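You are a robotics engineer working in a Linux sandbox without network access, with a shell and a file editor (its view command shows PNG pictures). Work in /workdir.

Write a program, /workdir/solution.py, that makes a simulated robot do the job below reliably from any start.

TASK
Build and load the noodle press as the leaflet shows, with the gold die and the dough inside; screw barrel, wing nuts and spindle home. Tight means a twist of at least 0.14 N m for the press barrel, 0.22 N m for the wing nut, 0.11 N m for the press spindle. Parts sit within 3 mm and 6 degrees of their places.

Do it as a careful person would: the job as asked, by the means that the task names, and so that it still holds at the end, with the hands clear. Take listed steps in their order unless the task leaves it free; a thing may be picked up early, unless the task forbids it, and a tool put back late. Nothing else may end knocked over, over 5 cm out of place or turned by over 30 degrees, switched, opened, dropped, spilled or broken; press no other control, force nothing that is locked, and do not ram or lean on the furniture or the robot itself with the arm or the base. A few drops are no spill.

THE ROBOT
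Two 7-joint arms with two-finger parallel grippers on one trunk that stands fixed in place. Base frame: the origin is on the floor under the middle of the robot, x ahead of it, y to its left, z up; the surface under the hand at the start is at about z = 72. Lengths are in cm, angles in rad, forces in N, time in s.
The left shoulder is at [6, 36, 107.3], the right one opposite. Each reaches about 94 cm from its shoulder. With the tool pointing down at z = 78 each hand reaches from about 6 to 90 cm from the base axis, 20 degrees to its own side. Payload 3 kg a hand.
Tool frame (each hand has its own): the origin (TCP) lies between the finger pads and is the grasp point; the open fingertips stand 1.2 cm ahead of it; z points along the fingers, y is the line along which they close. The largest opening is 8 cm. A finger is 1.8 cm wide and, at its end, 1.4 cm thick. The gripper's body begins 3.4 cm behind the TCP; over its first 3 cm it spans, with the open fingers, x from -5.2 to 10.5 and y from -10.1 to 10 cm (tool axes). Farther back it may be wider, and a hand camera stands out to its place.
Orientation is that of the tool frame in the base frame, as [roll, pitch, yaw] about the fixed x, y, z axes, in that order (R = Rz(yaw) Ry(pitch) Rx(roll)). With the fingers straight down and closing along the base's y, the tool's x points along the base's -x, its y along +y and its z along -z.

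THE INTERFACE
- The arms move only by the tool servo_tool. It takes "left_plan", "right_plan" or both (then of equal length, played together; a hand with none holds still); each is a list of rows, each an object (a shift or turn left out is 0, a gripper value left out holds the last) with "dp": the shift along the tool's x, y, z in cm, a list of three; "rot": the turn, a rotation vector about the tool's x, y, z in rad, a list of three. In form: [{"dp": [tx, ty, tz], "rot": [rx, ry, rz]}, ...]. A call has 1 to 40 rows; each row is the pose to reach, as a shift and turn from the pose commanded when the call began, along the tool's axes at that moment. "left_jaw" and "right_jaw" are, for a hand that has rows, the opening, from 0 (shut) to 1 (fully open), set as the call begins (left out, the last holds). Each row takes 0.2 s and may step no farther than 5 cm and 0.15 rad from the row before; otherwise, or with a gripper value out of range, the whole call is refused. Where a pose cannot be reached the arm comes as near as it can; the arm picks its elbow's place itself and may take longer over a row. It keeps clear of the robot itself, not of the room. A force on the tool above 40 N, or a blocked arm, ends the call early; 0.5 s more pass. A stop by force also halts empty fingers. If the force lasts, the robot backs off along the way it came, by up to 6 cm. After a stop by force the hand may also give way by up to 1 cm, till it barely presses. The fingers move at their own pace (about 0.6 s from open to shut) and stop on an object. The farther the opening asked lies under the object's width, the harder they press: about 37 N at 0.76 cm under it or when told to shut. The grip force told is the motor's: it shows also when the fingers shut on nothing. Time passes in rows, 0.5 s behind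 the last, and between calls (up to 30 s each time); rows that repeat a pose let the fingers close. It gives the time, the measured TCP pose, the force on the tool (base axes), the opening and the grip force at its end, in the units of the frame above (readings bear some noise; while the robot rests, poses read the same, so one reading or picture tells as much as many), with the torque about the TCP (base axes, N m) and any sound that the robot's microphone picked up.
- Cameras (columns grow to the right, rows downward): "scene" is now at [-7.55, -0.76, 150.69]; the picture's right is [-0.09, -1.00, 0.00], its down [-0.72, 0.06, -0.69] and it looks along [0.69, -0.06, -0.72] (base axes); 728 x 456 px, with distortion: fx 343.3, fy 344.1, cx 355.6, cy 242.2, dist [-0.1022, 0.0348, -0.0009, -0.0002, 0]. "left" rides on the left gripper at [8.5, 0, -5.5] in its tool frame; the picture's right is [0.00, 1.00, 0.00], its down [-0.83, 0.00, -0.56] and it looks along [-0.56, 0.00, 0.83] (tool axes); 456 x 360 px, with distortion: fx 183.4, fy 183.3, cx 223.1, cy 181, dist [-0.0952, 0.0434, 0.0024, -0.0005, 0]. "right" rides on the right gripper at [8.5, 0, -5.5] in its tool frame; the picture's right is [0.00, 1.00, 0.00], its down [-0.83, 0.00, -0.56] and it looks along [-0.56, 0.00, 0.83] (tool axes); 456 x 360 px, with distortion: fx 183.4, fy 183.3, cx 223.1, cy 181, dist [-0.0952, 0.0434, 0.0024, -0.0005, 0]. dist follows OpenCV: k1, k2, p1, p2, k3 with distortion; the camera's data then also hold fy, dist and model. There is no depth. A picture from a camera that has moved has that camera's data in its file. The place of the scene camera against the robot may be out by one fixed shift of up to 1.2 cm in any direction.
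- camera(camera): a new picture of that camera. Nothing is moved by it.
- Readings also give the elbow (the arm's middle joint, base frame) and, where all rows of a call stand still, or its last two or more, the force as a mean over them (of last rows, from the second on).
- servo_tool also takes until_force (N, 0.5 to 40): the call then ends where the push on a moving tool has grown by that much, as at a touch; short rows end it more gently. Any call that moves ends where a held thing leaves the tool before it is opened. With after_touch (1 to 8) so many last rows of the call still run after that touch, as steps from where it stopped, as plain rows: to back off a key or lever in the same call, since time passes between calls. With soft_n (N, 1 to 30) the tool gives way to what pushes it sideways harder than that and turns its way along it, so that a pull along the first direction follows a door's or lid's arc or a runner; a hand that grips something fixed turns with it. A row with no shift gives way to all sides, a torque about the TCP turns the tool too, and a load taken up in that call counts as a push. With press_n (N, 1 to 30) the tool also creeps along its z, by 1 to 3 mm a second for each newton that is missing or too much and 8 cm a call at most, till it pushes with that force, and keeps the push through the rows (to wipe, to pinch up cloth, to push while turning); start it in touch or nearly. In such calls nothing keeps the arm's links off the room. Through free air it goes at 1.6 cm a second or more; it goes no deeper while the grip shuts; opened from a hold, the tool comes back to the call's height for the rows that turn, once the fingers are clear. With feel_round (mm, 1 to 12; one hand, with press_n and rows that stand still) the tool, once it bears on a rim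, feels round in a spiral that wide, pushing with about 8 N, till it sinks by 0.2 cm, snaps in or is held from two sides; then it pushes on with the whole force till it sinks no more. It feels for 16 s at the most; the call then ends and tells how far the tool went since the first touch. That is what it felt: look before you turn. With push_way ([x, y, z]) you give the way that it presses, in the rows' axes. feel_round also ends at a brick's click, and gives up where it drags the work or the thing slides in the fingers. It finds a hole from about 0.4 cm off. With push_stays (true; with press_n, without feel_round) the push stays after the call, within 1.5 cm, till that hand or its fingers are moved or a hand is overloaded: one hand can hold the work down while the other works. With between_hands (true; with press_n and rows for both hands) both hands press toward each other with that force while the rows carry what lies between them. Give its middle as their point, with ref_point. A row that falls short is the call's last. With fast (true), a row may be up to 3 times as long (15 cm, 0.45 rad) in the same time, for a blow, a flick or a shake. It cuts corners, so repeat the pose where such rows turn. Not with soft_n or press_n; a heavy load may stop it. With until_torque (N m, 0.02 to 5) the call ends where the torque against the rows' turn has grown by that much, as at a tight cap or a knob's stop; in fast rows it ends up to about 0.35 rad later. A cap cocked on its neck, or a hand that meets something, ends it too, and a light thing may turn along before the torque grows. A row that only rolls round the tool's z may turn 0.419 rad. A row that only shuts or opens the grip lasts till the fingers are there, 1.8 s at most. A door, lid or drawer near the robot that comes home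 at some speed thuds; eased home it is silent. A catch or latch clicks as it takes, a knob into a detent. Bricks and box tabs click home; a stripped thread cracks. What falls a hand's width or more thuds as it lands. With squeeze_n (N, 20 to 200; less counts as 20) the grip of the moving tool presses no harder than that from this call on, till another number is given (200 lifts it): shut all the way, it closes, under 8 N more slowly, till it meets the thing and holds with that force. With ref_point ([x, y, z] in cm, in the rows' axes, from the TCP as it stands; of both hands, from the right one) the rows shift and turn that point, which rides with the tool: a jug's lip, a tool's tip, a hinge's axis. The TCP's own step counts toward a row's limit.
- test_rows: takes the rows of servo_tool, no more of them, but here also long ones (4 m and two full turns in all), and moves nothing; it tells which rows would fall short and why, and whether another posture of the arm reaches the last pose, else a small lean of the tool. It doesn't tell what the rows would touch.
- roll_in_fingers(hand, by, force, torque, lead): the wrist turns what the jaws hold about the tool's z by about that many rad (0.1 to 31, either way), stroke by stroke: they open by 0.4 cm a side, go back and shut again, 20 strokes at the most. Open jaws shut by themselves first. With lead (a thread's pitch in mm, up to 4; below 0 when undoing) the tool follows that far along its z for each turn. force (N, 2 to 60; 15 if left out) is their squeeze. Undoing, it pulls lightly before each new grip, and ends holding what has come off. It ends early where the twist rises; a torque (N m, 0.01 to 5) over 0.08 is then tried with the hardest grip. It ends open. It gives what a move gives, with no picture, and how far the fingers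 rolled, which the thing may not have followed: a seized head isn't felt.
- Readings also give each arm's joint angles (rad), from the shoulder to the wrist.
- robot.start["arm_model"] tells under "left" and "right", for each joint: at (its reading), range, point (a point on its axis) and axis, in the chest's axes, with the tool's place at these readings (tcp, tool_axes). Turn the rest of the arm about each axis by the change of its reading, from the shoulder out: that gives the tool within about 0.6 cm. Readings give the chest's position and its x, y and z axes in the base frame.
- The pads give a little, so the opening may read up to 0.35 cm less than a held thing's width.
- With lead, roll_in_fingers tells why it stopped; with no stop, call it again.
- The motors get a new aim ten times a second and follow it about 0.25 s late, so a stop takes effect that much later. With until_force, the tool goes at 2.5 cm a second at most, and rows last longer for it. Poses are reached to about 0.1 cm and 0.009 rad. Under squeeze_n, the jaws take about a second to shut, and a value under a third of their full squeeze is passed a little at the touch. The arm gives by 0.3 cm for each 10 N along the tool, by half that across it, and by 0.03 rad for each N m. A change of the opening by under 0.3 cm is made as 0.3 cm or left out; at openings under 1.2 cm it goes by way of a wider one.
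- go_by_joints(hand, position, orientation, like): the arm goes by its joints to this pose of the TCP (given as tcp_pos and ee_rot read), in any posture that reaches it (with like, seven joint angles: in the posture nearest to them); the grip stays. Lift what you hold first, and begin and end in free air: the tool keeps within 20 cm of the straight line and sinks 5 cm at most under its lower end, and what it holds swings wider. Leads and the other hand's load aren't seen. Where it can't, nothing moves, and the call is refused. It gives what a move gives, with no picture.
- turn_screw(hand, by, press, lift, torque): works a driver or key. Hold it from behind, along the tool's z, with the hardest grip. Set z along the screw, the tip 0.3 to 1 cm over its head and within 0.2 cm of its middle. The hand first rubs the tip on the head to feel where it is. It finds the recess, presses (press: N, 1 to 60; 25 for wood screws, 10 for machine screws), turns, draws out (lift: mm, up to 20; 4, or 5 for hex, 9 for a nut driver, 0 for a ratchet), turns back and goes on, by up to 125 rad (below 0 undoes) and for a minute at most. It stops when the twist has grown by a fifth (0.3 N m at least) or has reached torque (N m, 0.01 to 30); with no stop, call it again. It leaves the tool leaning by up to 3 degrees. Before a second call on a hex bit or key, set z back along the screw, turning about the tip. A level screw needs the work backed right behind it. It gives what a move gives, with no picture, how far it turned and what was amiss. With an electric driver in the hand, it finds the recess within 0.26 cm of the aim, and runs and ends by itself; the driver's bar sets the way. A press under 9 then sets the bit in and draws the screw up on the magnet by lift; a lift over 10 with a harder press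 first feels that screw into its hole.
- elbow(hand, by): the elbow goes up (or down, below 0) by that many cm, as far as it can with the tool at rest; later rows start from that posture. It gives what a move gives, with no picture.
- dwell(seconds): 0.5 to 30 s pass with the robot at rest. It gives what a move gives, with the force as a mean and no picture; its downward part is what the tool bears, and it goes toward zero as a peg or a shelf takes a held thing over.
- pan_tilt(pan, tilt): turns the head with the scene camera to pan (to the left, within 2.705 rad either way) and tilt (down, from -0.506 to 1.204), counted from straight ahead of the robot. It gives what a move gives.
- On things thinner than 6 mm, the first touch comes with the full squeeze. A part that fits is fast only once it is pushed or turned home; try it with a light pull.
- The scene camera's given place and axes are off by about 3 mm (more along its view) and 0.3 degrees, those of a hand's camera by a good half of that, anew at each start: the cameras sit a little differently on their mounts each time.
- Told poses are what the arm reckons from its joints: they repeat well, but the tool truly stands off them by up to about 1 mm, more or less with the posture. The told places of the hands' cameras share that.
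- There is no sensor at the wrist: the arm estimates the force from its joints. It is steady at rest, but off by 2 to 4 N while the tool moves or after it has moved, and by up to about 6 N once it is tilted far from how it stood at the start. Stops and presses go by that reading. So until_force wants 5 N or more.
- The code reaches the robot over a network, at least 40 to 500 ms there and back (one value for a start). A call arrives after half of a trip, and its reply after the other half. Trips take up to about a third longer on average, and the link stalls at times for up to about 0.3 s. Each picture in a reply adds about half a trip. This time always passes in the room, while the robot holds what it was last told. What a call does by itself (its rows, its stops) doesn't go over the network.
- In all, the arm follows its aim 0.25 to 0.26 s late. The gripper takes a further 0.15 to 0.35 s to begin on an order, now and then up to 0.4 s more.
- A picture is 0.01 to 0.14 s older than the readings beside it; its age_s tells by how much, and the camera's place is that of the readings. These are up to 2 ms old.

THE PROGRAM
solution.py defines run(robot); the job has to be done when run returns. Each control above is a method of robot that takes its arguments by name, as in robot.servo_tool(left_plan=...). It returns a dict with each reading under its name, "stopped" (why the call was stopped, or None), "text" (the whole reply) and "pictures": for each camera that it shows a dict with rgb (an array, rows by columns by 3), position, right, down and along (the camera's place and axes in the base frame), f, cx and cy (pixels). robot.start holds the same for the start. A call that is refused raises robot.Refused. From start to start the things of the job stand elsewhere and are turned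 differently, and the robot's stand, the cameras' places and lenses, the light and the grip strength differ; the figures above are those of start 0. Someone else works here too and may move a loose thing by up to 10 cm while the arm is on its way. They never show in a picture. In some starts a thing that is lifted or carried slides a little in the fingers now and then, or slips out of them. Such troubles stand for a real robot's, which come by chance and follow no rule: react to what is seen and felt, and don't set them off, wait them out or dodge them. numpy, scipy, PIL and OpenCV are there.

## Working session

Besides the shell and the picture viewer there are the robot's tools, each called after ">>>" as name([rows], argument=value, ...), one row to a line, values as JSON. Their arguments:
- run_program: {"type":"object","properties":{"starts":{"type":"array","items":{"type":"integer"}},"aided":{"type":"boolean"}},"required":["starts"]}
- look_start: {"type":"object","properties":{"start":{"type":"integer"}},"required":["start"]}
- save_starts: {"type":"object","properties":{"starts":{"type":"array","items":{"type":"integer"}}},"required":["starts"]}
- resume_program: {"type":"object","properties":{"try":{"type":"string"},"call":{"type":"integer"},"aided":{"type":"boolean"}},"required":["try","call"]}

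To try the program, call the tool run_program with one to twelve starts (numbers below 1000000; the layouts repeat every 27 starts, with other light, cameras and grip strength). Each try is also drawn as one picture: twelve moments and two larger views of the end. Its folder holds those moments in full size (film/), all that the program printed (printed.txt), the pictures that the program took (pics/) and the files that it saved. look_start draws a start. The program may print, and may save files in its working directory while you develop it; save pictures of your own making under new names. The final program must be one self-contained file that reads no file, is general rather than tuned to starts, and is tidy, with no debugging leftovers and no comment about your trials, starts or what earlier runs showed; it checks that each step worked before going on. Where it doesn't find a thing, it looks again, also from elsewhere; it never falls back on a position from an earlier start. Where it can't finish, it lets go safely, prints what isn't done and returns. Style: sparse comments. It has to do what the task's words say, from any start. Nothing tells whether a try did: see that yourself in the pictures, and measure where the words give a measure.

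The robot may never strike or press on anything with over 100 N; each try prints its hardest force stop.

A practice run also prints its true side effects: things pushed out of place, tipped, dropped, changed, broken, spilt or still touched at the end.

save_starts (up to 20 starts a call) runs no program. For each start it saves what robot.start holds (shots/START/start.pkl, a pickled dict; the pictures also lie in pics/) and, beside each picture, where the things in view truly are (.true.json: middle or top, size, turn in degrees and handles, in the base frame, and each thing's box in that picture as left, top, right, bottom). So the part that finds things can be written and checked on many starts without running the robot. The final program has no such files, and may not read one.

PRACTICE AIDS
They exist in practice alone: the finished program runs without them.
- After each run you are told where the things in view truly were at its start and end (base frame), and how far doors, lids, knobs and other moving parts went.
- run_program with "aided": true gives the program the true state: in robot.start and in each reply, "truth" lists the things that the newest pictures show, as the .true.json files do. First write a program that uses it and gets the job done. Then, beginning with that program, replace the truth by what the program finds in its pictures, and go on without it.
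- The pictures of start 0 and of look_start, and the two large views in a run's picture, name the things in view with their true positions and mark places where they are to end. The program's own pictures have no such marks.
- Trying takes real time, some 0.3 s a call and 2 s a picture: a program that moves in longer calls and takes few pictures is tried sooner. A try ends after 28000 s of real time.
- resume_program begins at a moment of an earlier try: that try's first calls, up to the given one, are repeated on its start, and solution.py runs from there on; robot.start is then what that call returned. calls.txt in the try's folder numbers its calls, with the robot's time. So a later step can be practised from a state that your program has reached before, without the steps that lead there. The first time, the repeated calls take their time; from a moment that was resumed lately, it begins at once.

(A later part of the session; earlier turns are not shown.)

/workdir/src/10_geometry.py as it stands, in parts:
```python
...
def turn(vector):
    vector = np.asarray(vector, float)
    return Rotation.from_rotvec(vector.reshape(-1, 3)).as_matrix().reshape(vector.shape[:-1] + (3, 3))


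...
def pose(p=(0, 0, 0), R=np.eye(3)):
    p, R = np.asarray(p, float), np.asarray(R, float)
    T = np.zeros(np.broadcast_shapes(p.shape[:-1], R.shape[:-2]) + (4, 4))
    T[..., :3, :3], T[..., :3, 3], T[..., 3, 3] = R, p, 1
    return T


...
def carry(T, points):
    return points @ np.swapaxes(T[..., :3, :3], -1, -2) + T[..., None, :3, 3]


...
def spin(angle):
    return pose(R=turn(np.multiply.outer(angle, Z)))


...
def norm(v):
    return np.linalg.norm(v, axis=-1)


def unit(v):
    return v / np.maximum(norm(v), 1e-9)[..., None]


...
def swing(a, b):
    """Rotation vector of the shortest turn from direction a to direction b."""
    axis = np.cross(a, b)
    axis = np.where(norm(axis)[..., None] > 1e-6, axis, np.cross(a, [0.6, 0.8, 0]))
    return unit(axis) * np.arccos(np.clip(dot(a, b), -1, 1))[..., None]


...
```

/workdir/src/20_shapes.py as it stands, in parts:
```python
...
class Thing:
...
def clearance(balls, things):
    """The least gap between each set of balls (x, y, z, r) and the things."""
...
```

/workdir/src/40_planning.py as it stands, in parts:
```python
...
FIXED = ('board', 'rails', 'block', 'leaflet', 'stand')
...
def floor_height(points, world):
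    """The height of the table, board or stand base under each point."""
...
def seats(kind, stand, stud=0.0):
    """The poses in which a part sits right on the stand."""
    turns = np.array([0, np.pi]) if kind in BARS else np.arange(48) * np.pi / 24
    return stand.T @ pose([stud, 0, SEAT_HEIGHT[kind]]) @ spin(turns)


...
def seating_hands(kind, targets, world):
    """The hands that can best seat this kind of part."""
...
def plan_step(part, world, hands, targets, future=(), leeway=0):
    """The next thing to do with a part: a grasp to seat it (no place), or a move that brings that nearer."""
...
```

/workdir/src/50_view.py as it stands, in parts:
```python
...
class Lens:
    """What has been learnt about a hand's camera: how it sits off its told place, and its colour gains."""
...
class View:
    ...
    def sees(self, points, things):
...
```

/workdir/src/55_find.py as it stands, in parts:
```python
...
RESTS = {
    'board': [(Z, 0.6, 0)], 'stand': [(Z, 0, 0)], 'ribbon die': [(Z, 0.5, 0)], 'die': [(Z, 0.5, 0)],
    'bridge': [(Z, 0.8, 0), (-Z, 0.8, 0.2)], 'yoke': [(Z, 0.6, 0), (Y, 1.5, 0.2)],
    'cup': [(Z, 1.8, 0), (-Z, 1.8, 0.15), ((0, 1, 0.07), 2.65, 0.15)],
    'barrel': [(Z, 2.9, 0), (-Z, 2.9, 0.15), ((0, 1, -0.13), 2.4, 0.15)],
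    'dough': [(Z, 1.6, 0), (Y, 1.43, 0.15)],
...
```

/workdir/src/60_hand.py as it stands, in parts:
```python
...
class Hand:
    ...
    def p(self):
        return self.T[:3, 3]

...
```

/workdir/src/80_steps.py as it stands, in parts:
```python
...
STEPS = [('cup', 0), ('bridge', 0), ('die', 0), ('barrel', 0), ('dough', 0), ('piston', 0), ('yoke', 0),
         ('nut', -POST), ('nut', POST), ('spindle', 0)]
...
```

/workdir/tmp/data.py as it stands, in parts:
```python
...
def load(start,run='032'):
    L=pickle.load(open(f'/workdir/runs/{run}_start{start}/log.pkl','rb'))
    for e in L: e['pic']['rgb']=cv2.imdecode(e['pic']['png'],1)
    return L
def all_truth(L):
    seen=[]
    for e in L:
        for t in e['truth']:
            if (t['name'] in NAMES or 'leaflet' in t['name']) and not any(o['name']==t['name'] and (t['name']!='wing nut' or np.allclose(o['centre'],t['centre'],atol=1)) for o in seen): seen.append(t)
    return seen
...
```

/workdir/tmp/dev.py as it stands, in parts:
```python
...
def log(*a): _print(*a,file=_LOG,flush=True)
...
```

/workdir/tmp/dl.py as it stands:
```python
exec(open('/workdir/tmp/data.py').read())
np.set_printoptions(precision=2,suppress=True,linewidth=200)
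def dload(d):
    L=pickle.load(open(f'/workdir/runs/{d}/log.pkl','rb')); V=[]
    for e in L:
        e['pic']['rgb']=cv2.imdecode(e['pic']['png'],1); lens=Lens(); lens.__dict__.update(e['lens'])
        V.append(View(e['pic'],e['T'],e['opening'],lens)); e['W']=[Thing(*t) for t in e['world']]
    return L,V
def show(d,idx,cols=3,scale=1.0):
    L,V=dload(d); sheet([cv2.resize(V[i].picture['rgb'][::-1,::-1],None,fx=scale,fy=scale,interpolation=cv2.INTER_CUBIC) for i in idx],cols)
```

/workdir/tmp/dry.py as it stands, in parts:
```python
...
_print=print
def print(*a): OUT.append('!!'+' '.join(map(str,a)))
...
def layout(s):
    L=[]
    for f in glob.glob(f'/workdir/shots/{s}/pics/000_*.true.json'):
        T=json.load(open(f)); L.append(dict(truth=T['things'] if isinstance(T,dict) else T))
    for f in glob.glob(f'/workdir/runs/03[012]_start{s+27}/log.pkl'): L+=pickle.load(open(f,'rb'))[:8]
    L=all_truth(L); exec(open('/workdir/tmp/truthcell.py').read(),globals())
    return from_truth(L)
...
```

View /workdir/tmp/v.png

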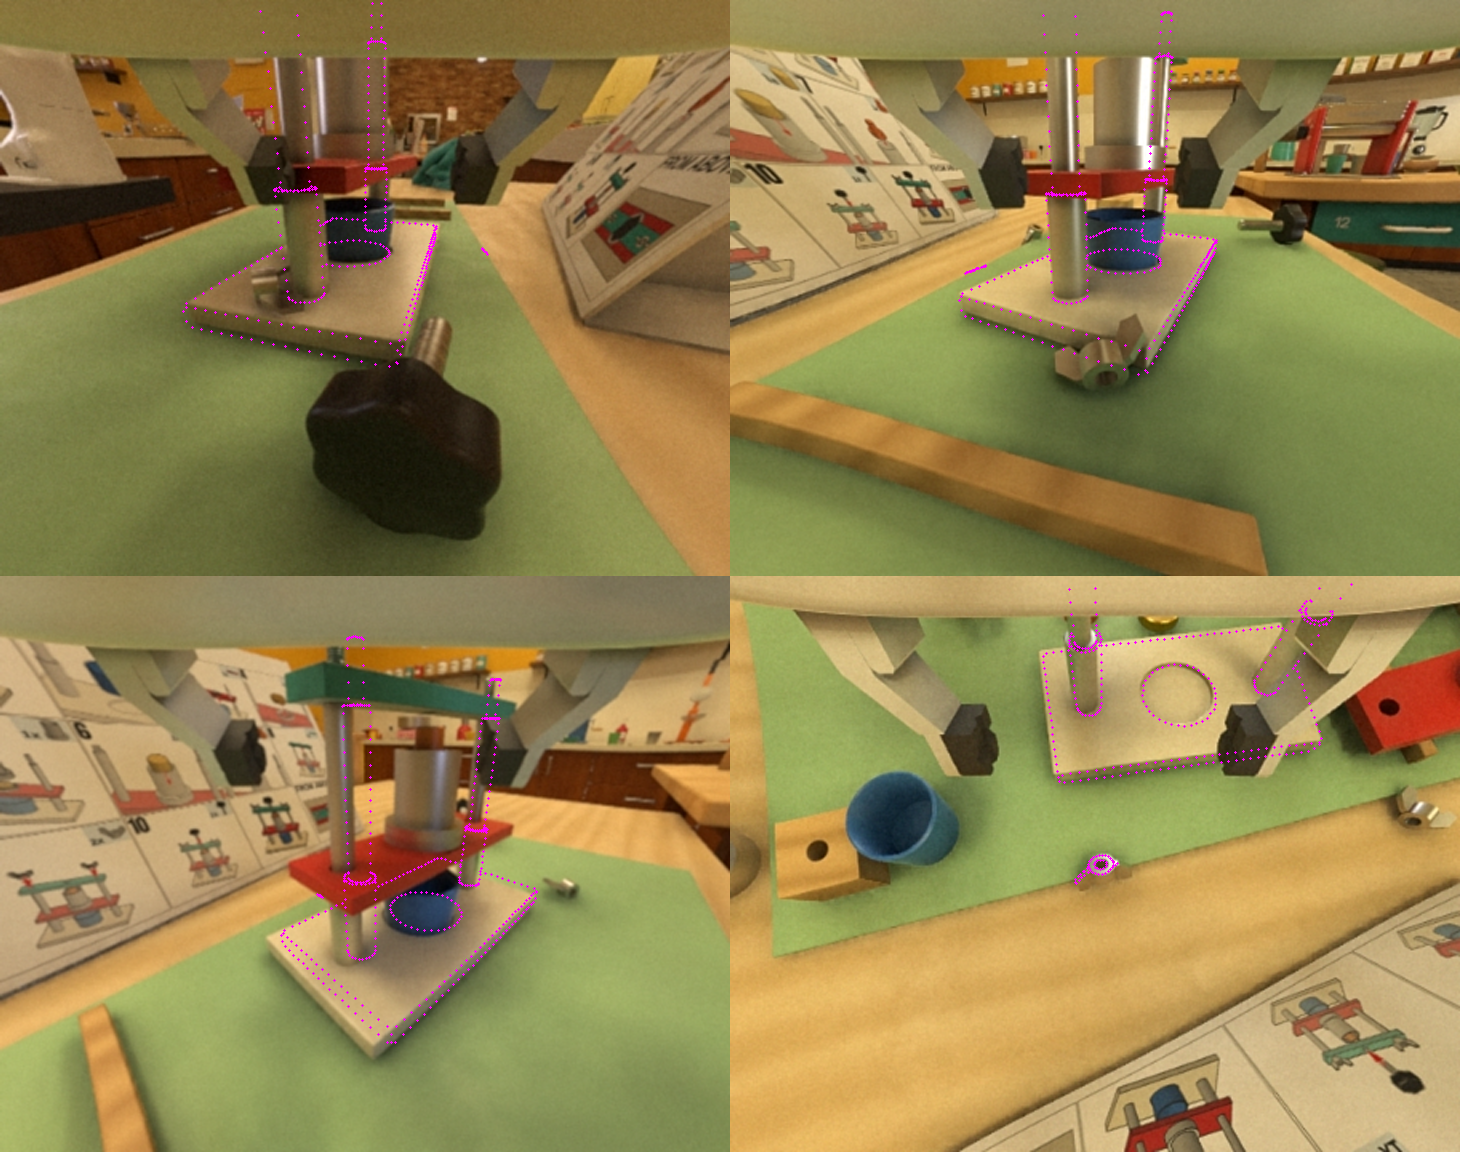

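```bash
cd /workdir; cat tmp/lib.py tmp/truthcell.py tmp/dry.py tmp/sub.py tmp/resume.py tmp/dryall.sh
```

```text
import glob,json,sys,pickle
for _f in sorted(glob.glob('/workdir/src/[0-8]*.py')):
    exec(compile(open(_f).read(),_f,'exec'))
NAMES={'press bridge':'bridge','round-hole die':'die','ribbon die':'ribbon die','noodle cup':'cup','noodle dough roll':'dough','piston':'piston','press yoke':'yoke','press barrel':'barrel','wing nut':'nut','press spindle':'spindle','press stand':'stand','noodle press kit board':'board'}
def truth_of(s):
    out=[]
    for f in glob.glob(f'/workdir/shots/{s}/pics/000_*.true.json'):
        T=json.load(open(f)); T=T['things'] if isinstance(T,dict) else T
        for t in T:
            if t['name'] in NAMES and not any(o['name']==t['name'] and np.allclose(o['centre'],t['centre'],atol=0.3) for o in out): out.append(t)
    return out
def from_truth(L,y0=None):
    st=[t for t in L if t['name']=='noodle press kit board']
    y0=st[0]['centre'][1] if st else -3.0 if y0 is None else y0
    q=spin(-np.pi/2)[:3,:3]
    W=[Thing('board',pose([73,y0,72.6],q)),Thing('rails',pose([78,y0+21.5,72.6],q)),Thing('block',pose([82.5,y0-26,72.6],q))]
    if not any(t['name']=='press stand' for t in L): W.append(Thing('stand',pose([77.5,y0,72.6],q)))
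    for t in L:
        if 'leaflet' in t['name']: W.append(Thing('leaflet',pose([*t['centre'][:2],72],turn(Z*np.radians(t['yaw'])))@pose([0,-9.65,0])))
        k=NAMES.get(t['name'])
        if k in (None,'board') or 'yaw' not in t: continue
        c=np.array(t['centre'],float); yaw=np.radians(t['yaw']); tl=np.radians(t['tilt'])
        if k in (None,'board'): continue
        R=turn(Z*yaw)
        if k=='stand': c[2]=72.6
        elif t['tilt']>45:
            R=R@turn(X*tl)
            if k=='nut' and t['tilt']==90 and t['foot_top_z'][1]-t['foot_top_z'][0]>2.5: R=R@turn(Z*0.35)
        elif t['tilt']>0:
            if k in('yoke','bridge'): R=R@turn(Y*tl) if t['tilt']<10 or k=='bridge' and 0 else R@turn(X*tl)
            else:
                d=np.array([(c[0]-73)/15,(c[1]-y0)/32]); o=np.zeros(3); i=np.abs(d).argmax(); o[i]=np.sign(d[i])
                R=turn(np.cross(Z,o)*tl)@R
        W.append(Thing(k,pose(c,R)))
    return W
def from_truth(L,y0=None):
    st=[t for t in L if t['name']=='noodle press kit board']
    y0=st[0]['centre'][1] if st else -3.0 if y0 is None else y0
    q=spin(-np.pi/2)[:3,:3]
    W=[Thing('board',pose([73,y0,72.6],q)),Thing('rails',pose([78,y0+21.5,72.6],q)),Thing('block',pose([82.5,y0-26,72.6],q))]
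    if not any(t['name']=='press stand' for t in L): W.append(Thing('stand',pose([77.5,y0,72.6],q)))
    for t in L:
        if 'leaflet' in t['name']: W.append(Thing('leaflet',pose([*t['centre'][:2],72],turn(Z*np.radians(t['yaw'])))@pose([0,-9.65,0])))
        k=NAMES.get(t['name'])
        if k in (None,'board') or 'yaw' not in t: continue
        c=np.array(t['centre'],float); yaw=np.radians(t['yaw']); tl=np.radians(t['tilt'])
        if k in (None,'board'): continue
        R=turn(Z*yaw)
        if k=='stand': c[2]=72.6
        elif t['tilt']>45:
            R=R@turn(X*tl)
            if k=='nut' and t['tilt']==90 and t['foot_top_z'][1]-t['foot_top_z'][0]>2.5: R=R@turn(Z*0.35)
        elif t['tilt']>0:
            if k in('yoke','bridge'): R=R@turn(Y*tl) if t['tilt']<10 or k=='bridge' and 0 else R@turn(X*tl)
            else:
                d=np.array([(c[0]-73)/15,(c[1]-y0)/32]); o=np.zeros(3); i=np.abs(d).argmax(); o[i]=np.sign(d[i])
                R=turn(np.cross(Z,o)*tl)@R
        W.append(Thing(k,pose(c,R)))
    return W

def truth_cell(robot):
    cell=Cell(robot); L=list(tl(robot.start))
    for n,h in cell.hands.items():
        calibrate([View(robot.start['pictures'][n],h.T,h.opening,h.lens)])
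    W=from_truth(L); DEV['truth']=L
    cell.fixed=[t for t in W if t.kind in FIXED[:4]]; cell.stand=[t for t in W if t.kind=='stand'][0]; cell.home=cell.stand.T.copy()
    cell.loose=[t for t in W if t.kind not in FIXED]
    return cell
# kinematic dry run of the whole logic on true layouts
import sys,time,traceback
exec(open('/workdir/tmp/data.py').read())
np.set_printoptions(precision=1,suppress=True,linewidth=200)
OUT=[]
def fmt(T): return '(%.0f,%.0f)'%(T[0,3],T[1,3])
def note(tag,kind,value,thing=None,*more):
    if tag=='move': OUT.append('%s%s:%s%.0f%s'%(kind,fmt(thing.T),more[0][0],value,'' if more[2] is False else '>(%.0f,%.0f)'%tuple(more[2][:2])))
    if tag=='shift': OUT.append('SHIFT%s'%more[-1][:2])
    if tag=='sweep': OUT.append('[%.1f]'%(value-more[0]))
class Refused(Exception): pass
class Fake:
    Refused=Refused
    def __init__(s):
        s.T={'left':tool([57.5,18.6,104.2],0.),'right':tool([55,-26,104.3],0.)}; s.o={'left':8,'right':8}; s.t=0; s.tw=0; s.roll={h:posture(h,s.T[h])[1] for h in s.T}; s.start=s.reply(); s.tw=0
    def reply(s):
        r=dict(stopped=None,time=s.t)
        for h,T in s.T.items():
            r.update({h+'_tcp_pos':T[:3,3].copy(),h+'_ee_rot':Rotation.from_matrix(T[:3,:3]).as_euler('xyz'),h+'_opening':s.o[h],h+'_grasp_force':20,h+'_contact_force':[0,0,0],h+'_ft_torque':[0,0,s.tw],h+'_joint angles':[0]*6+[float(posture(h,T)[1])]})
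        return r
    def servo_tool(s,**k):
        for h in s.T:
            if h+'_plan' in k:
                rows=k[h+'_plan']; assert 1<=len(rows)<=40,len(rows)
                P=pose([r['dp'] for r in rows],turn(np.array([r['rot'] for r in rows]))); Q=np.concatenate([np.eye(4)[None],P]); d=inv(Q[:-1])@Q[1:]
                w=rotvec(d); only=(norm(d[:,:3,3])<1e-6)&(norm(w[:,:2])<1e-6)
                if (norm(d[:,:3,3])>5).any() or (norm(w)>np.where(only,0.419,0.15)).any(): OUT.append('REFUSED %.2f %.2f'%(norm(d[:,:3,3]).max(),norm(w).max()))
                sp=posture(h,s.T[h]@P)[0].min()
                if sp<-0.6: OUT.append('reach%.1f'%sp)
                s.tw=1.0*(len(rows)==1 and abs(rows[0]['rot'][2]-0.03)<1e-6)
                s.T[h]=s.T[h]@P[-1]; s.t+=0.8+0.2*len(rows)
                if h+'_jaw' in k: s.o[h]=8*k[h+'_jaw'] or WIDTH[0]
        return s.reply()
WIDTH=[1]
def drag_nearer(cell,bar):
    pl=plan_drag(bar,cell.obstacles(bar)); OUT.append('DRAG %s'%(pl and (pl[0],pl[1][:3,3],pl[1][:3,2],pl[1][:3,0],pl[2][:3,3]),))
    if not pl: return False
    h=cell.hands[pl[0]]; h.go(shifted(pl[1],4*Z),0); h.go(shifted(pl[1],2*Z)); h.line(pl[2]); h.rise(5)
    hole=min(carry(bar.T,np.array([[-7,0,0],[7,0,0.]])),key=lambda p:norm(p-pl[1][:3,3])); d=pl[2][:3,3]-pl[1][:3,3]; piv=bar.p-(hole-bar.p)*.6
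    bar.T=pose(hole+d,turn(swing(unit(across(hole-piv,Z)),unit(across(hole+d-piv,Z)))))@pose(-hole)@bar.T; bar.T=pose([*bar.p[:2],73.2])@spin(heading(bar.T)); return True
_grip=grip
def pinch_dough(hand,s): hand.set_jaw(2.78)
def grip(cell,part,grasp): WIDTH[0]=grasp.hold.width; return _grip(cell,part,grasp)
Hand.look=lambda s:None
Cell.locate=lambda s,part,views,within:(part,1)
Cell.follow_stand=lambda *a:1
Cell.follow_load=lambda *a:1
sits_right=lambda *a:True
fit=lambda t,*a,**k:Fit(t,1,100)
def survey(s):
    if s.stand: raise SystemError('survey')
    s.overview_=[h.go(aimed(np.array([*LOOKOUTS[h.name][-1][:2],105]),0,.33),8) for h in sorted(s.hands.values(),key=lambda h:h.name)]
    s.fixed=[t for t in W if t.kind in FIXED[:4]]; s.stand=[t for t in W if t.kind=='stand'][0]; s.home=s.stand.T.copy(); s.loose=[t for t in W if t.kind not in FIXED]; C[0]=s
Cell.survey=survey
_print=print
def print(*a): OUT.append('!!'+' '.join(map(str,a)))
C=[None]
def layout(s):
    L=[]
    for f in glob.glob(f'/workdir/shots/{s}/pics/000_*.true.json'):
        T=json.load(open(f)); L.append(dict(truth=T['things'] if isinstance(T,dict) else T))
    for f in glob.glob(f'/workdir/runs/03[012]_start{s+27}/log.pkl'): L+=pickle.load(open(f,'rb'))[:8]
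    L=all_truth(L); exec(open('/workdir/tmp/truthcell.py').read(),globals())
    return from_truth(L)
if __name__=='__main__':
  for s in (map(int,sys.argv[1:]) if sys.argv[1:] else range(27)):
    W=layout(s); OUT.clear(); t0=time.time(); r=Fake()
    try: run(r)
    except Exception as e: OUT.append('EXC '+traceback.format_exc()[-500:] if not isinstance(e,SystemError) else 'needs survey')
    _print(s,'y0 %.0f'%C[0].home[1,3],'off',(C[0].stand.p-C[0].home[:3,3])[:2],'%.0fdeg'%np.degrees(heading(C[0].stand.T)-heading(C[0].home)),'%.0fs cpu %.0fs'%(r.t,time.time()-t0),' '.join(OUT),flush=True)
def sub(f,a,b,n=1):
    f='/workdir/'+f if f.startswith(('tmp','src')) else f
    s=open(f).read(); assert s.count(a)>=1,(f,a)
    if n==1: assert s.count(a)==1,(f,a,s.count(a))
    open(f,'w').write(s.replace(a,b))
G0,SH,B,P,V,F,H,C,G,S=['src/'+x for x in '10_geometry.py 20_shapes.py 30_body.py 40_planning.py 50_view.py 55_find.py 60_hand.py 70_cell.py 75_handling.py 80_steps.py'.split()]
# usage: resume.py run_dir call [extra.py]  -> solution.py that goes on from that state
import sys,pickle,base64,subprocess
st=pickle.load(open(f'/workdir/runs/{sys.argv[1]}/states.pkl','rb'))[int(sys.argv[2])]
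subprocess.run(['bash','/workdir/tmp/mkdev.sh']+sys.argv[3:])
open('/workdir/solution.py','a').write(f'''
import base64
_st=pickle.loads(base64.b64decode({base64.b64encode(pickle.dumps(st))!r}))
DEV['calls']={sys.argv[2]}
def _resume(cell):
    un=lambda L:[Thing(*t) for t in L]
    cell.fixed,cell.built,cell.loose,cell.stand,cell.home=un(_st['fixed']),un(_st['built']),un(_st['loose']),Thing('stand',_st['stand']),_st['home']
    for n,(p,l) in _st['hands'].items(): cell.hands[n].parked=p; cell.hands[n].lens.__dict__.update(l)
    Cell.survey=_survey
_survey=Cell.survey; Cell.survey=_resume; prepare=lambda cell:None
STEPS=STEPS[STEPS.index(_st['step']):]
''')
cd /workdir; export OMP_NUM_THREADS=1 OPENBLAS_NUM_THREADS=1
python3 tmp/dry.py 0 2 4 6 8 10 12 14 16 18 20 22 24 26 > tmp/p1.txt 2>&1 &
python3 tmp/dry.py 1 3 5 7 9 11 13 15 17 19 21 25 > tmp/p2.txt 2>&1; wait
```

```bash
cd /workdir; rm -rf src_039; cp -r src src_039; cat > tmp/droptest.py <<'E'
import sys,time
sys.argv,ARGS=sys.argv[:1],sys.argv[1:]
__name__='x'
exec(open('/workdir/tmp/dry.py').read())
W0=layout(6)
def state(kind,stud):
    fixed=[t for t in W0 if t.kind in FIXED[:4]]; stand=Thing('stand',[t for t in W0 if t.kind=='stand'][0].T.copy())
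    i=STEPS.index((kind,stud))
    if i>3: stand.T=stand.T@spin(-0.1)
    built=[Thing(k,seats(k,stand,s)[0]) for k,s in STEPS[:i]]
    return fixed,stand,built
def drops(kind,stud,n,rests=None):
    rng=np.random.default_rng(1); fixed,stand,built=state(kind,stud); world=fixed+[stand]+built
    while n:
        up,h,_=(rests or RESTS[kind])[rng.integers(len(rests or RESTS[kind]))]
        xy=stand.p[:2]+rng.uniform([-11,-16],[14,16])
        T=spin(rng.uniform(0,6.3))@pose(R=turn(swing(unit(np.array(up,float)),Z))); T[:3,3]=[*xy,floor_height(np.r_[xy,0][None],world)[0]+h]
        t=Thing(kind,T); pts=carry(T,t.shape.points)
        if clearance(np.c_[pts,np.zeros(len(pts))][None],[w for w in world])[0]<-0.12: continue
        n-=1; yield t,world,stand
for kind,stud in [s for s in STEPS if s[0] in ARGS and s[1]<=0]:
    out=[];t0=time.time()
    for t,world,stand in drops(kind,stud,40):
        targets=seats(kind,stand,stud); hands=seating_hands(kind,targets,world)
        m=plan_step(t,world,hands,targets)
        d=t.p-stand.p
        out.append((m.cost if m else -1,'(%.0f,%.0f)t%.0f'%(d[0],d[1],np.degrees(np.arccos(t.up[2])))))
    _print(kind,'%.0fs'%(time.time()-t0),'none:',len([1 for c,s in out if c<0]),sorted(s for c,s in out if c<0),'hard:',['%s:%.0f'%(s,c) for c,s in out if c>40],flush=True)
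E
export OMP_NUM_THREADS=1; python3 tmp/droptest.py nut die piston cup bridge & python3 tmp/droptest.py spindle dough barrel yoke; wait
```

```text
cup 4s none: 21 ['(-2,-2)t180', '(-3,-2)t180', '(-4,8)t180', '(-4,9)t180', '(-5,-8)t180', '(10,-7)t0', '(10,12)t180', '(11,7)t180', '(12,6)t86', '(13,1)t86', '(14,-8)t0', '(14,8)t86', '(3,-4)t180', '(5,-4)t0', '(5,10)t86', '(5,6)t86', '(8,-15)t180', '(8,6)t86', '(9,-10)t86', '(9,4)t0', '(9,8)t86'] hard: []
barrel 4s none: 29 ['(-1,-13)t180', '(-1,-16)t97', '(-10,-12)t180', '(-10,1)t97', '(-10,10)t180', '(-10,10)t180', '(-11,-0)t97', '(-11,-13)t180', '(-4,-13)t180', '(-4,-16)t97', '(1,-12)t180', '(1,12)t180', '(10,12)t180', '(11,7)t180', '(12,6)t97', '(13,-11)t180', '(13,1)tnan', '(13,8)tnan', '(14,8)t97', '(5,-4)t0', '(5,10)t97', '(5,3)t0', '(5,6)t97', '(7,-10)t97', '(8,-15)t180', '(9,-10)t97', '(9,4)t0', '(9,5)t180', '(9,8)t97'] hard: []
bridge 3s none: 28 ['(-1,-15)t180', '(-1,-16)t180', '(-10,-11)t180', '(-10,-13)t180', '(-10,-14)t180', '(-10,-15)t180', '(-10,1)t180', '(-11,-0)t180', '(-4,-16)t180', '(-4,-9)t180', '(-5,9)t180', '(-5,9)t180', '(-7,-14)t180', '(10,-11)t0', '(10,-16)t180', '(10,-7)t0', '(10,7)tnan', '(13,10)tnan', '(4,4)t0', '(5,-6)t180', '(5,-8)t180', '(5,10)t180', '(5,6)t180', '(6,-14)t180', '(9,-10)t180', '(9,-14)t180', '(9,-15)t180', '(9,-3)tnan'] hard: []
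dough 5s none: 22 ['(-1,-16)t90', '(-10,1)t90', '(-11,-0)t90', '(-3,-3)t90', '(-4,-16)t90', '(-4,8)t90', '(1,-9)t90', '(10,-7)t0', '(12,6)t90', '(13,1)t90', '(14,-8)t0', '(14,8)t90', '(2,-5)t0', '(5,-4)t0', '(5,6)t90', '(6,9)t90', '(7,-10)t90', '(7,1)t0', '(8,6)t90', '(9,-10)t90', '(9,4)t0', '(9,8)t90'] hard: []
die 6s none: 16 ['(-3,-3)t0', '(-3,-6)tnan', '(10,-3)t0', '(10,-4)t0', '(13,-3)t0', '(13,-6)t0', '(13,7)t0', '(13,9)t0', '(14,-8)t0', '(4,-8)t0', '(5,6)t0', '(7,11)t0', '(7,5)t0', '(8,1)t0', '(8,3)t0', '(8,4)t0'] hard: []
yoke 6s none: 24 ['(-0,-12)t90', '(-10,-14)t90', '(-10,10)t90', '(-3,-3)t90', '(-4,9)t90', '(-5,-11)t90', '(-7,4)t90', '(-9,-11)t90', '(-9,3)t90', '(1,-9)t90', '(13,-5)t0', '(13,1)t90', '(14,-3)t90', '(3,14)t90', '(5,-12)t90', '(5,-15)t90', '(5,-8)t90', '(7,-7)t90', '(7,1)t0', '(8,-15)t90', '(9,-1)t0', '(9,-10)t90', '(9,4)t0', '(9,5)t90'] hard: []
piston 6s none: 27 ['(-10,1)t109', '(-11,-0)t109', '(-4,8)t180', '(-5,-8)t180', '(1,-12)t180', '(1,-9)t180', '(10,-7)t0', '(10,12)t180', '(11,7)t180', '(12,6)t109', '(13,-11)t180', '(13,1)t109', '(14,-8)t0', '(14,8)t109', '(2,-5)t180', '(3,-4)t180', '(4,11)t180', '(5,-4)t0', '(5,6)t109', '(5,9)t0', '(6,9)t180', '(7,-10)t109', '(7,1)t0', '(8,-15)t180', '(9,-10)t109', '(9,4)t0', '(9,8)t109'] hard: []
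spindle 4s none: 35 ['(-1,-16)t180', '(-10,-14)t180', '(-10,-4)t180', '(-10,1)t180', '(-11,-0)t180', '(-4,-13)t180', '(-4,-16)t180', '(-4,8)t180', '(-4,9)t180', '(-9,-11)t180', '(-9,10)t180', '(-9,3)tnan', '(-9,4)t180', '(-9,5)tnan', '(0,15)t180', '(1,13)t180', '(10,-7)t90', '(11,7)t180', '(13,-11)t90', '(13,1)t180', '(13,1)tnan', '(13,8)t90', '(14,-8)t90', '(14,8)t180', '(5,-12)t180', '(5,-4)t90', '(5,6)t180', '(6,6)t90', '(6,9)t180', '(7,-10)t180', '(7,-7)t180', '(8,-15)t180', '(9,-10)t180', '(9,5)t180', '(9,8)t180'] hard: []
nut 13s none: 25 ['(-3,-3)t180', '(-4,-16)t180', '(-4,8)t123', '(-9,10)t180', '(-9,5)tnan', '(1,-9)t123', '(1,13)t180', '(10,-7)t90', '(12,6)t0', '(13,-11)t123', '(13,1)t0', '(14,-8)t90', '(14,8)t180', '(2,-5)t123', '(2,9)t90', '(5,-4)t90', '(5,6)t180', '(5,9)t90', '(6,9)t123', '(7,-10)t180', '(7,1)t90', '(8,6)t180', '(9,-10)t180', '(9,4)t90', '(9,8)t180'] hard: []/workdir/tmp/droptest.py:27: RuntimeWarning: invalid value encountered in arccos
  out.append((m.cost if m else -1,'(%.0f,%.0f)t%.0f'%(d[0],d[1],np.degrees(np.arccos(t.up[2])))))
/workdir/tmp/droptest.py:27: RuntimeWarning: invalid value encountered in arccos
  out.append((m.cost if m else -1,'(%.0f,%.0f)t%.0f'%(d[0],d[1],np.degrees(np.arccos(t.up[2])))))
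```

```bash
cd /workdir; python3 - <<'E'
import glob,re,collections
tot=collections.Counter(); sl=collections.Counter()
for d in sorted(glob.glob('runs/03[6-9]_start*')):
    try: L=open(d+'/log.txt').read().split('\n')
    except: continue
    last=None; out=[]; n=0
    for l in L:
        m=re.search(r' move (\w+) .*hold\((\(.*?\)), ([\d.]+), \'(.*?)\'\) (\S+)',l)
        if m: last=(m[1],m[3],m[4],'seat' if m[5]=='False' else 'put')
        if ' grip ' in l and last: tot[last]+=1; n+=1
        if l.startswith('!!') and 'slipped in' in l: sl[last]+=1; out.append('%s/%s'%(last[0],last[2]))
    if out: print(d,n,out)
for k in sorted(tot): print(k,tot[k],sl[k])
E
```

```text
runs/036_start16 73 ['nut/seat']
runs/036_start17 24 ['nut/tip up', 'nut/tip up', 'nut/']
runs/036_start33 22 ['die/seat', 'die/seat', 'nut/tip up']
runs/039_start16 12 ['bridge/', 'barrel/seat']
runs/039_start17 21 ['cup/seat', 'bridge/', 'spindle/seat']
runs/039_start19 15 ['nut/tip up', 'yoke/seat', 'nut/tip up']
runs/039_start25 14 ['nut/tip up', 'nut/tip up']
runs/039_start33 17 ['spindle/tip up']
runs/039_start8 11 ['barrel/seat', 'yoke/']
('barrel', '4.0', 'seat', 'put') 8 0
('barrel', '4.0', 'seat', 'seat') 22 2
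('bridge', '1.75', 'seat', 'seat') 20 0
('bridge', '5.8', '', 'put') 11 2
('cup', '5.5', 'seat', 'put') 3 0
('cup', '5.5', 'seat', 'seat') 21 1
('die', '3.6', 'seat', 'put') 5 0
('die', '3.6', 'seat', 'seat') 22 2
('dough', '2.78', 'seat', 'put') 2 0
('dough', '2.78', 'seat', 'seat') 31 0
('dough', '2.78', 'tip up', 'put') 1 0
('nut', '1.56', '', 'put') 26 1
('nut', '3.7', 'tip up', 'put') 46 7
('nut', '3.8', 'seat', 'put') 61 1
('nut', '3.8', 'seat', 'seat') 28 0
('piston', '1.68', 'seat', 'put') 5 0
('piston', '1.68', 'seat', 'seat') 20 0
('spindle', '1.0', '', 'put') 7 0
('spindle', '1.6', '', 'put') 4 0
('spindle', '4.2', 'seat', 'seat') 12 1
('spindle', '4.2', 'tip up', 'put') 13 1
('yoke', '3.0', '', 'put') 7 1
('yoke', '3.0', 'seat', 'put') 10 0
('yoke', '3.0', 'seat', 'seat') 19 1
```

```bash
cd /workdir; cat tmp/nuttest.py tmp/closetest.py tmp/findtest.py; ls runs | sed 's/_start.*//' | uniq -c | tail -12; du -sh runs
```

```text
exec(open('/workdir/tmp/dl.py').read())
CASES=[]
for d in ('035_start11','035_start14','035_start6','035_start9'):
    L,V=dload(d); last=None
    for i in range(8,len(L)):
        if L[i]['load']: continue
        for t in L[i]['truth']:
            if t['name']=='wing nut' and t['centre'][2]<80 and norm(V[i].eye-t['centre'])<22 and V[i].sees(np.array([t['centre']],float),[]).all():
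                key=(tuple(np.round(V[i].eye/2)),tuple(t['centre']))
                if key not in [c[0] for c in CASES]: CASES.append((key,d,i,t,V[i],[w for w in L[i]['W'] if w.kind!='nut']))
def test(verbose=False):
    R={0:[],1:[]}
    for key,d,i,t,v,K in CASES:
        K=[w for w in K if norm(w.p-t['centre'])>2.5 or w.kind=='board']
        f,sc=find('nut',[v],K,np.array(t['centre']),2.5)
        if f is None: print(d,i,'none'); continue
        st=t['tilt']<5; tilt=np.degrees(np.arccos(np.clip(f.T[2,2],-1,1)))
        ye=np.degrees(wrap(heading(f.T)-np.radians(t['yaw']),np.pi))
        R[st].append([sc,norm((f.p-t['centre'])[:2]),abs(tilt-t['tilt']),abs(ye)])
        if verbose and (sc<.55 or abs(tilt-t['tilt'])>10 or abs(ye)>8): print(d,i,'st' if st else 'ly','sc %.2f'%sc,f.p-t['centre'],'tilt %.0f yawerr %.0f'%(tilt,ye))
    for k,v in R.items(): v=np.array(v); print('standing' if k else 'lying',len(v),'score',np.percentile(v[:,0],[0,10,50]),'err',np.percentile(v[:,1],[50,90,100]),'tilt>10',(v[:,2]>10).sum(),'yaw>8',(v[:,3]>8).sum(),flush=True)
exec(open('/workdir/tmp/data.py').read())
rng=np.random.default_rng(1); R={}
for s in sys.argv[1:]:
    L=load(int(s)); W=from_truth(all_truth(L)); V,lens=views_of(L)
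    for i in range(8,len(L)):
        e=L[i]
        if e['tag'][2]!=5: continue
        W=from_truth(e['truth']+[t for t in all_truth(L) if t['name'] not in [q['name'] for q in e['truth']]])
        t=min([w for w in W if w.kind==e['tag'][0]],key=lambda w:norm(w.p-e['tag'][1])); K=[w for w in W if w is not t]
        f,sc=find(t.kind,V[i-1:i+1],K,near=t.p,within=2.5+3*(t.kind in BARS))
        if f is None: print(s,t.kind,'NONE'); continue
        r=fit(f,V[i-1:i+1],K,[0]*6,(0,)); VV=V[:8]+V[i-1:i+1]; ra=Fit(polish([f],VV,K,clue_maps(f.kind,VV,K))[0],0,0)
        ax=lambda f:np.degrees(np.arccos(np.clip(f.T[:3,2]@t.T[:3,2],-1,1)))
        tl=lambda f:abs(np.degrees(np.arccos(np.clip(f.T[2,2],-1,1))-np.arccos(np.clip(t.T[2,2],-1,1))))
        R.setdefault(t.kind,[]).append([norm((f.p-t.p)[:2]),abs(f.p-t.p)[2],tl(f),norm((ra.thing.p-t.p)[:2]),abs(ra.thing.p-t.p)[2],tl(ra.thing),sc,r.share])
        if norm(f.p-t.p)>.25 or tl(f)>5 or sc<.5: print(s,t.kind,t.p,(f.p-t.p).round(2),'all',(ra.thing.p-t.p).round(2),'tilt %.0f est %.0f %.0f sc %.2f sh %.2f'%(np.degrees(np.arccos(np.clip(t.T[2,2],-1,1))),np.degrees(np.arccos(f.T[2,2])),np.degrees(np.arccos(ra.thing.T[2,2])),sc,r.share))
np.set_printoptions(suppress=True,linewidth=200)
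for k,v in R.items(): print(k.ljust(8),np.median(v,0).round(2),np.min(v,0)[-2:].round(2))
exec(open('/workdir/tmp/data.py').read())
import time
ORDER=['stand','bridge','yoke','cup','piston','die','spindle','ribbon die','barrel','dough','nut','nut']
def err(f,W):
    t=min([w for w in W if w.kind==f.kind],key=lambda w:norm(w.p-f.p))
    ax=np.degrees(np.arccos(np.clip(f.T[:3,2]@t.T[:3,2],-1,1)))
    if f.kind in BARS+('stand','board','leaflet'): ax=max(ax,np.degrees(np.arccos(min(1,abs(f.T[:3,0]@t.T[:3,0])))))
    return norm(f.p-t.p),ax
for s in sys.argv[1:]:
    run,s=s.split(':') if ':' in s else ('032',s)
    L=load(int(s),run); W=from_truth(all_truth(L[:8])); t0=time.time(); V,lens=views_of(L); V=V[:8]
    b,sc=find('board',V,[]); K=furnishings(b); out=[]
    for k in ORDER:
        if k=='bridge':
            lf=find_leaflet(V,K); K+=lf; out.append('leaf %.1f/%.0f'%err(lf[0],W) if lf else '!!noleaf')
        f,sc=find(k,V,K)
        if f is None: out.append(k+' NONE'); continue
        e=err(f,W); g,sc2=find(k,V,K+[f]) if k in('die','dough','barrel','nut','spindle','ribbon die') and not(k=='nut' and not any(t.kind=='nut' for t in K)) else (None,0)
        K+=[f]*int(sc>.4)
        if k in('die','dough','barrel','nut','spindle','ribbon die') or e[0]>.3 or e[1]>8: out.append(('!!' if e[0]>.3 or e[1]>8 else '')+'%s %.2f/%.0f s%.2f'%(k[:4],*e,sc)+('>%.2f'%sc2 if g else ''))
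    print(s,' '.join(out),'t%.0f'%(time.time()-t0),flush=True)
      1 028
      4 029
      4 030
      4 031
     12 032
      3 033
      8 034
      4 035
      8 036
      8 037
      8 038
     12 039
2.5G	runs
```

```bash
cd /workdir; cat > tmp/mknuts.py <<'E'
exec(open('/workdir/tmp/dl.py').read())
import os
close,surv=[],[]
for d in sorted(glob.glob('/workdir/runs/03[69]_start*')):
    if not os.path.exists(d+'/log.pkl'): continue
    d=os.path.basename(d); L=pickle.load(open(f'/workdir/runs/{d}/log.pkl','rb')); seen=set(); ns=0
    for i,e in enumerate(L):
        if e['load']: continue
        eye=np.array(e['pic']['position'])
        if i>=7 and all(abs(L[j]['pic']['position'][2]-105)<0.5 for j in range(i-7,i+1)) and (i+1==len(L) or abs(L[i+1]['pic']['position'][2]-105)>0.5) and ns<2:
            nuts=[t for t in all_truth(L[i-7:i+1]) if t['name']=='wing nut' and t['centre'][2]<80]; ns+=1
            if i+1<len(L): surv.append(dict(d=d,i=i,E=[dict(q,lens=L[i+1]['lens'] if q['hand']==L[i+1]['hand'] else next((r['lens'] for r in L[i+1:]+L[::-1] if r['hand']==q['hand']))) for q in L[i-7:i+1]],nuts=nuts,world=L[i+1]['world']))
            continue
        if abs(eye[2]-105)<0.5: continue
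        e2=dict(e); e2['pic']=dict(e['pic'],rgb=np.zeros((360,456,3))); lens=Lens(); v=View(e2['pic'],e['T'],e['opening'],lens)
        nuts=[t for t in e['truth'] if t['name']=='wing nut' and t['centre'][2]<80]
        for t in nuts:
            W=[Thing(*w) for w in e['world'] if w[0]!='nut' or w[1][2,3]>80]
            if norm(eye-t['centre'])<25 and v.sees(np.array([t['centre']],float)+[0,0,.3],W+v.fingers).all():
                key=(tuple(np.round(eye/4)),tuple(np.round(t['centre'])))
                if key not in seen: seen.add(key); close.append(dict(d=d,i=i,E=[e],t=t,nuts=nuts,world=e['world']))
print(len(close),len(surv)); import collections; print(collections.Counter(round(c['t']['tilt'],-1) for c in close))
pickle.dump((close,surv),open('/workdir/tmp/nuts.pkl','wb'))
E
python3 tmp/mknuts.py; ls -la tmp/nuts.pkl
```

```text
544 33
Counter({90: 421, 0: 58, 120: 43, 150: 15, 80: 7})
-rw-r--r-- 1 agent agent 174584633 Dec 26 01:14 tmp/nuts.pkl
```

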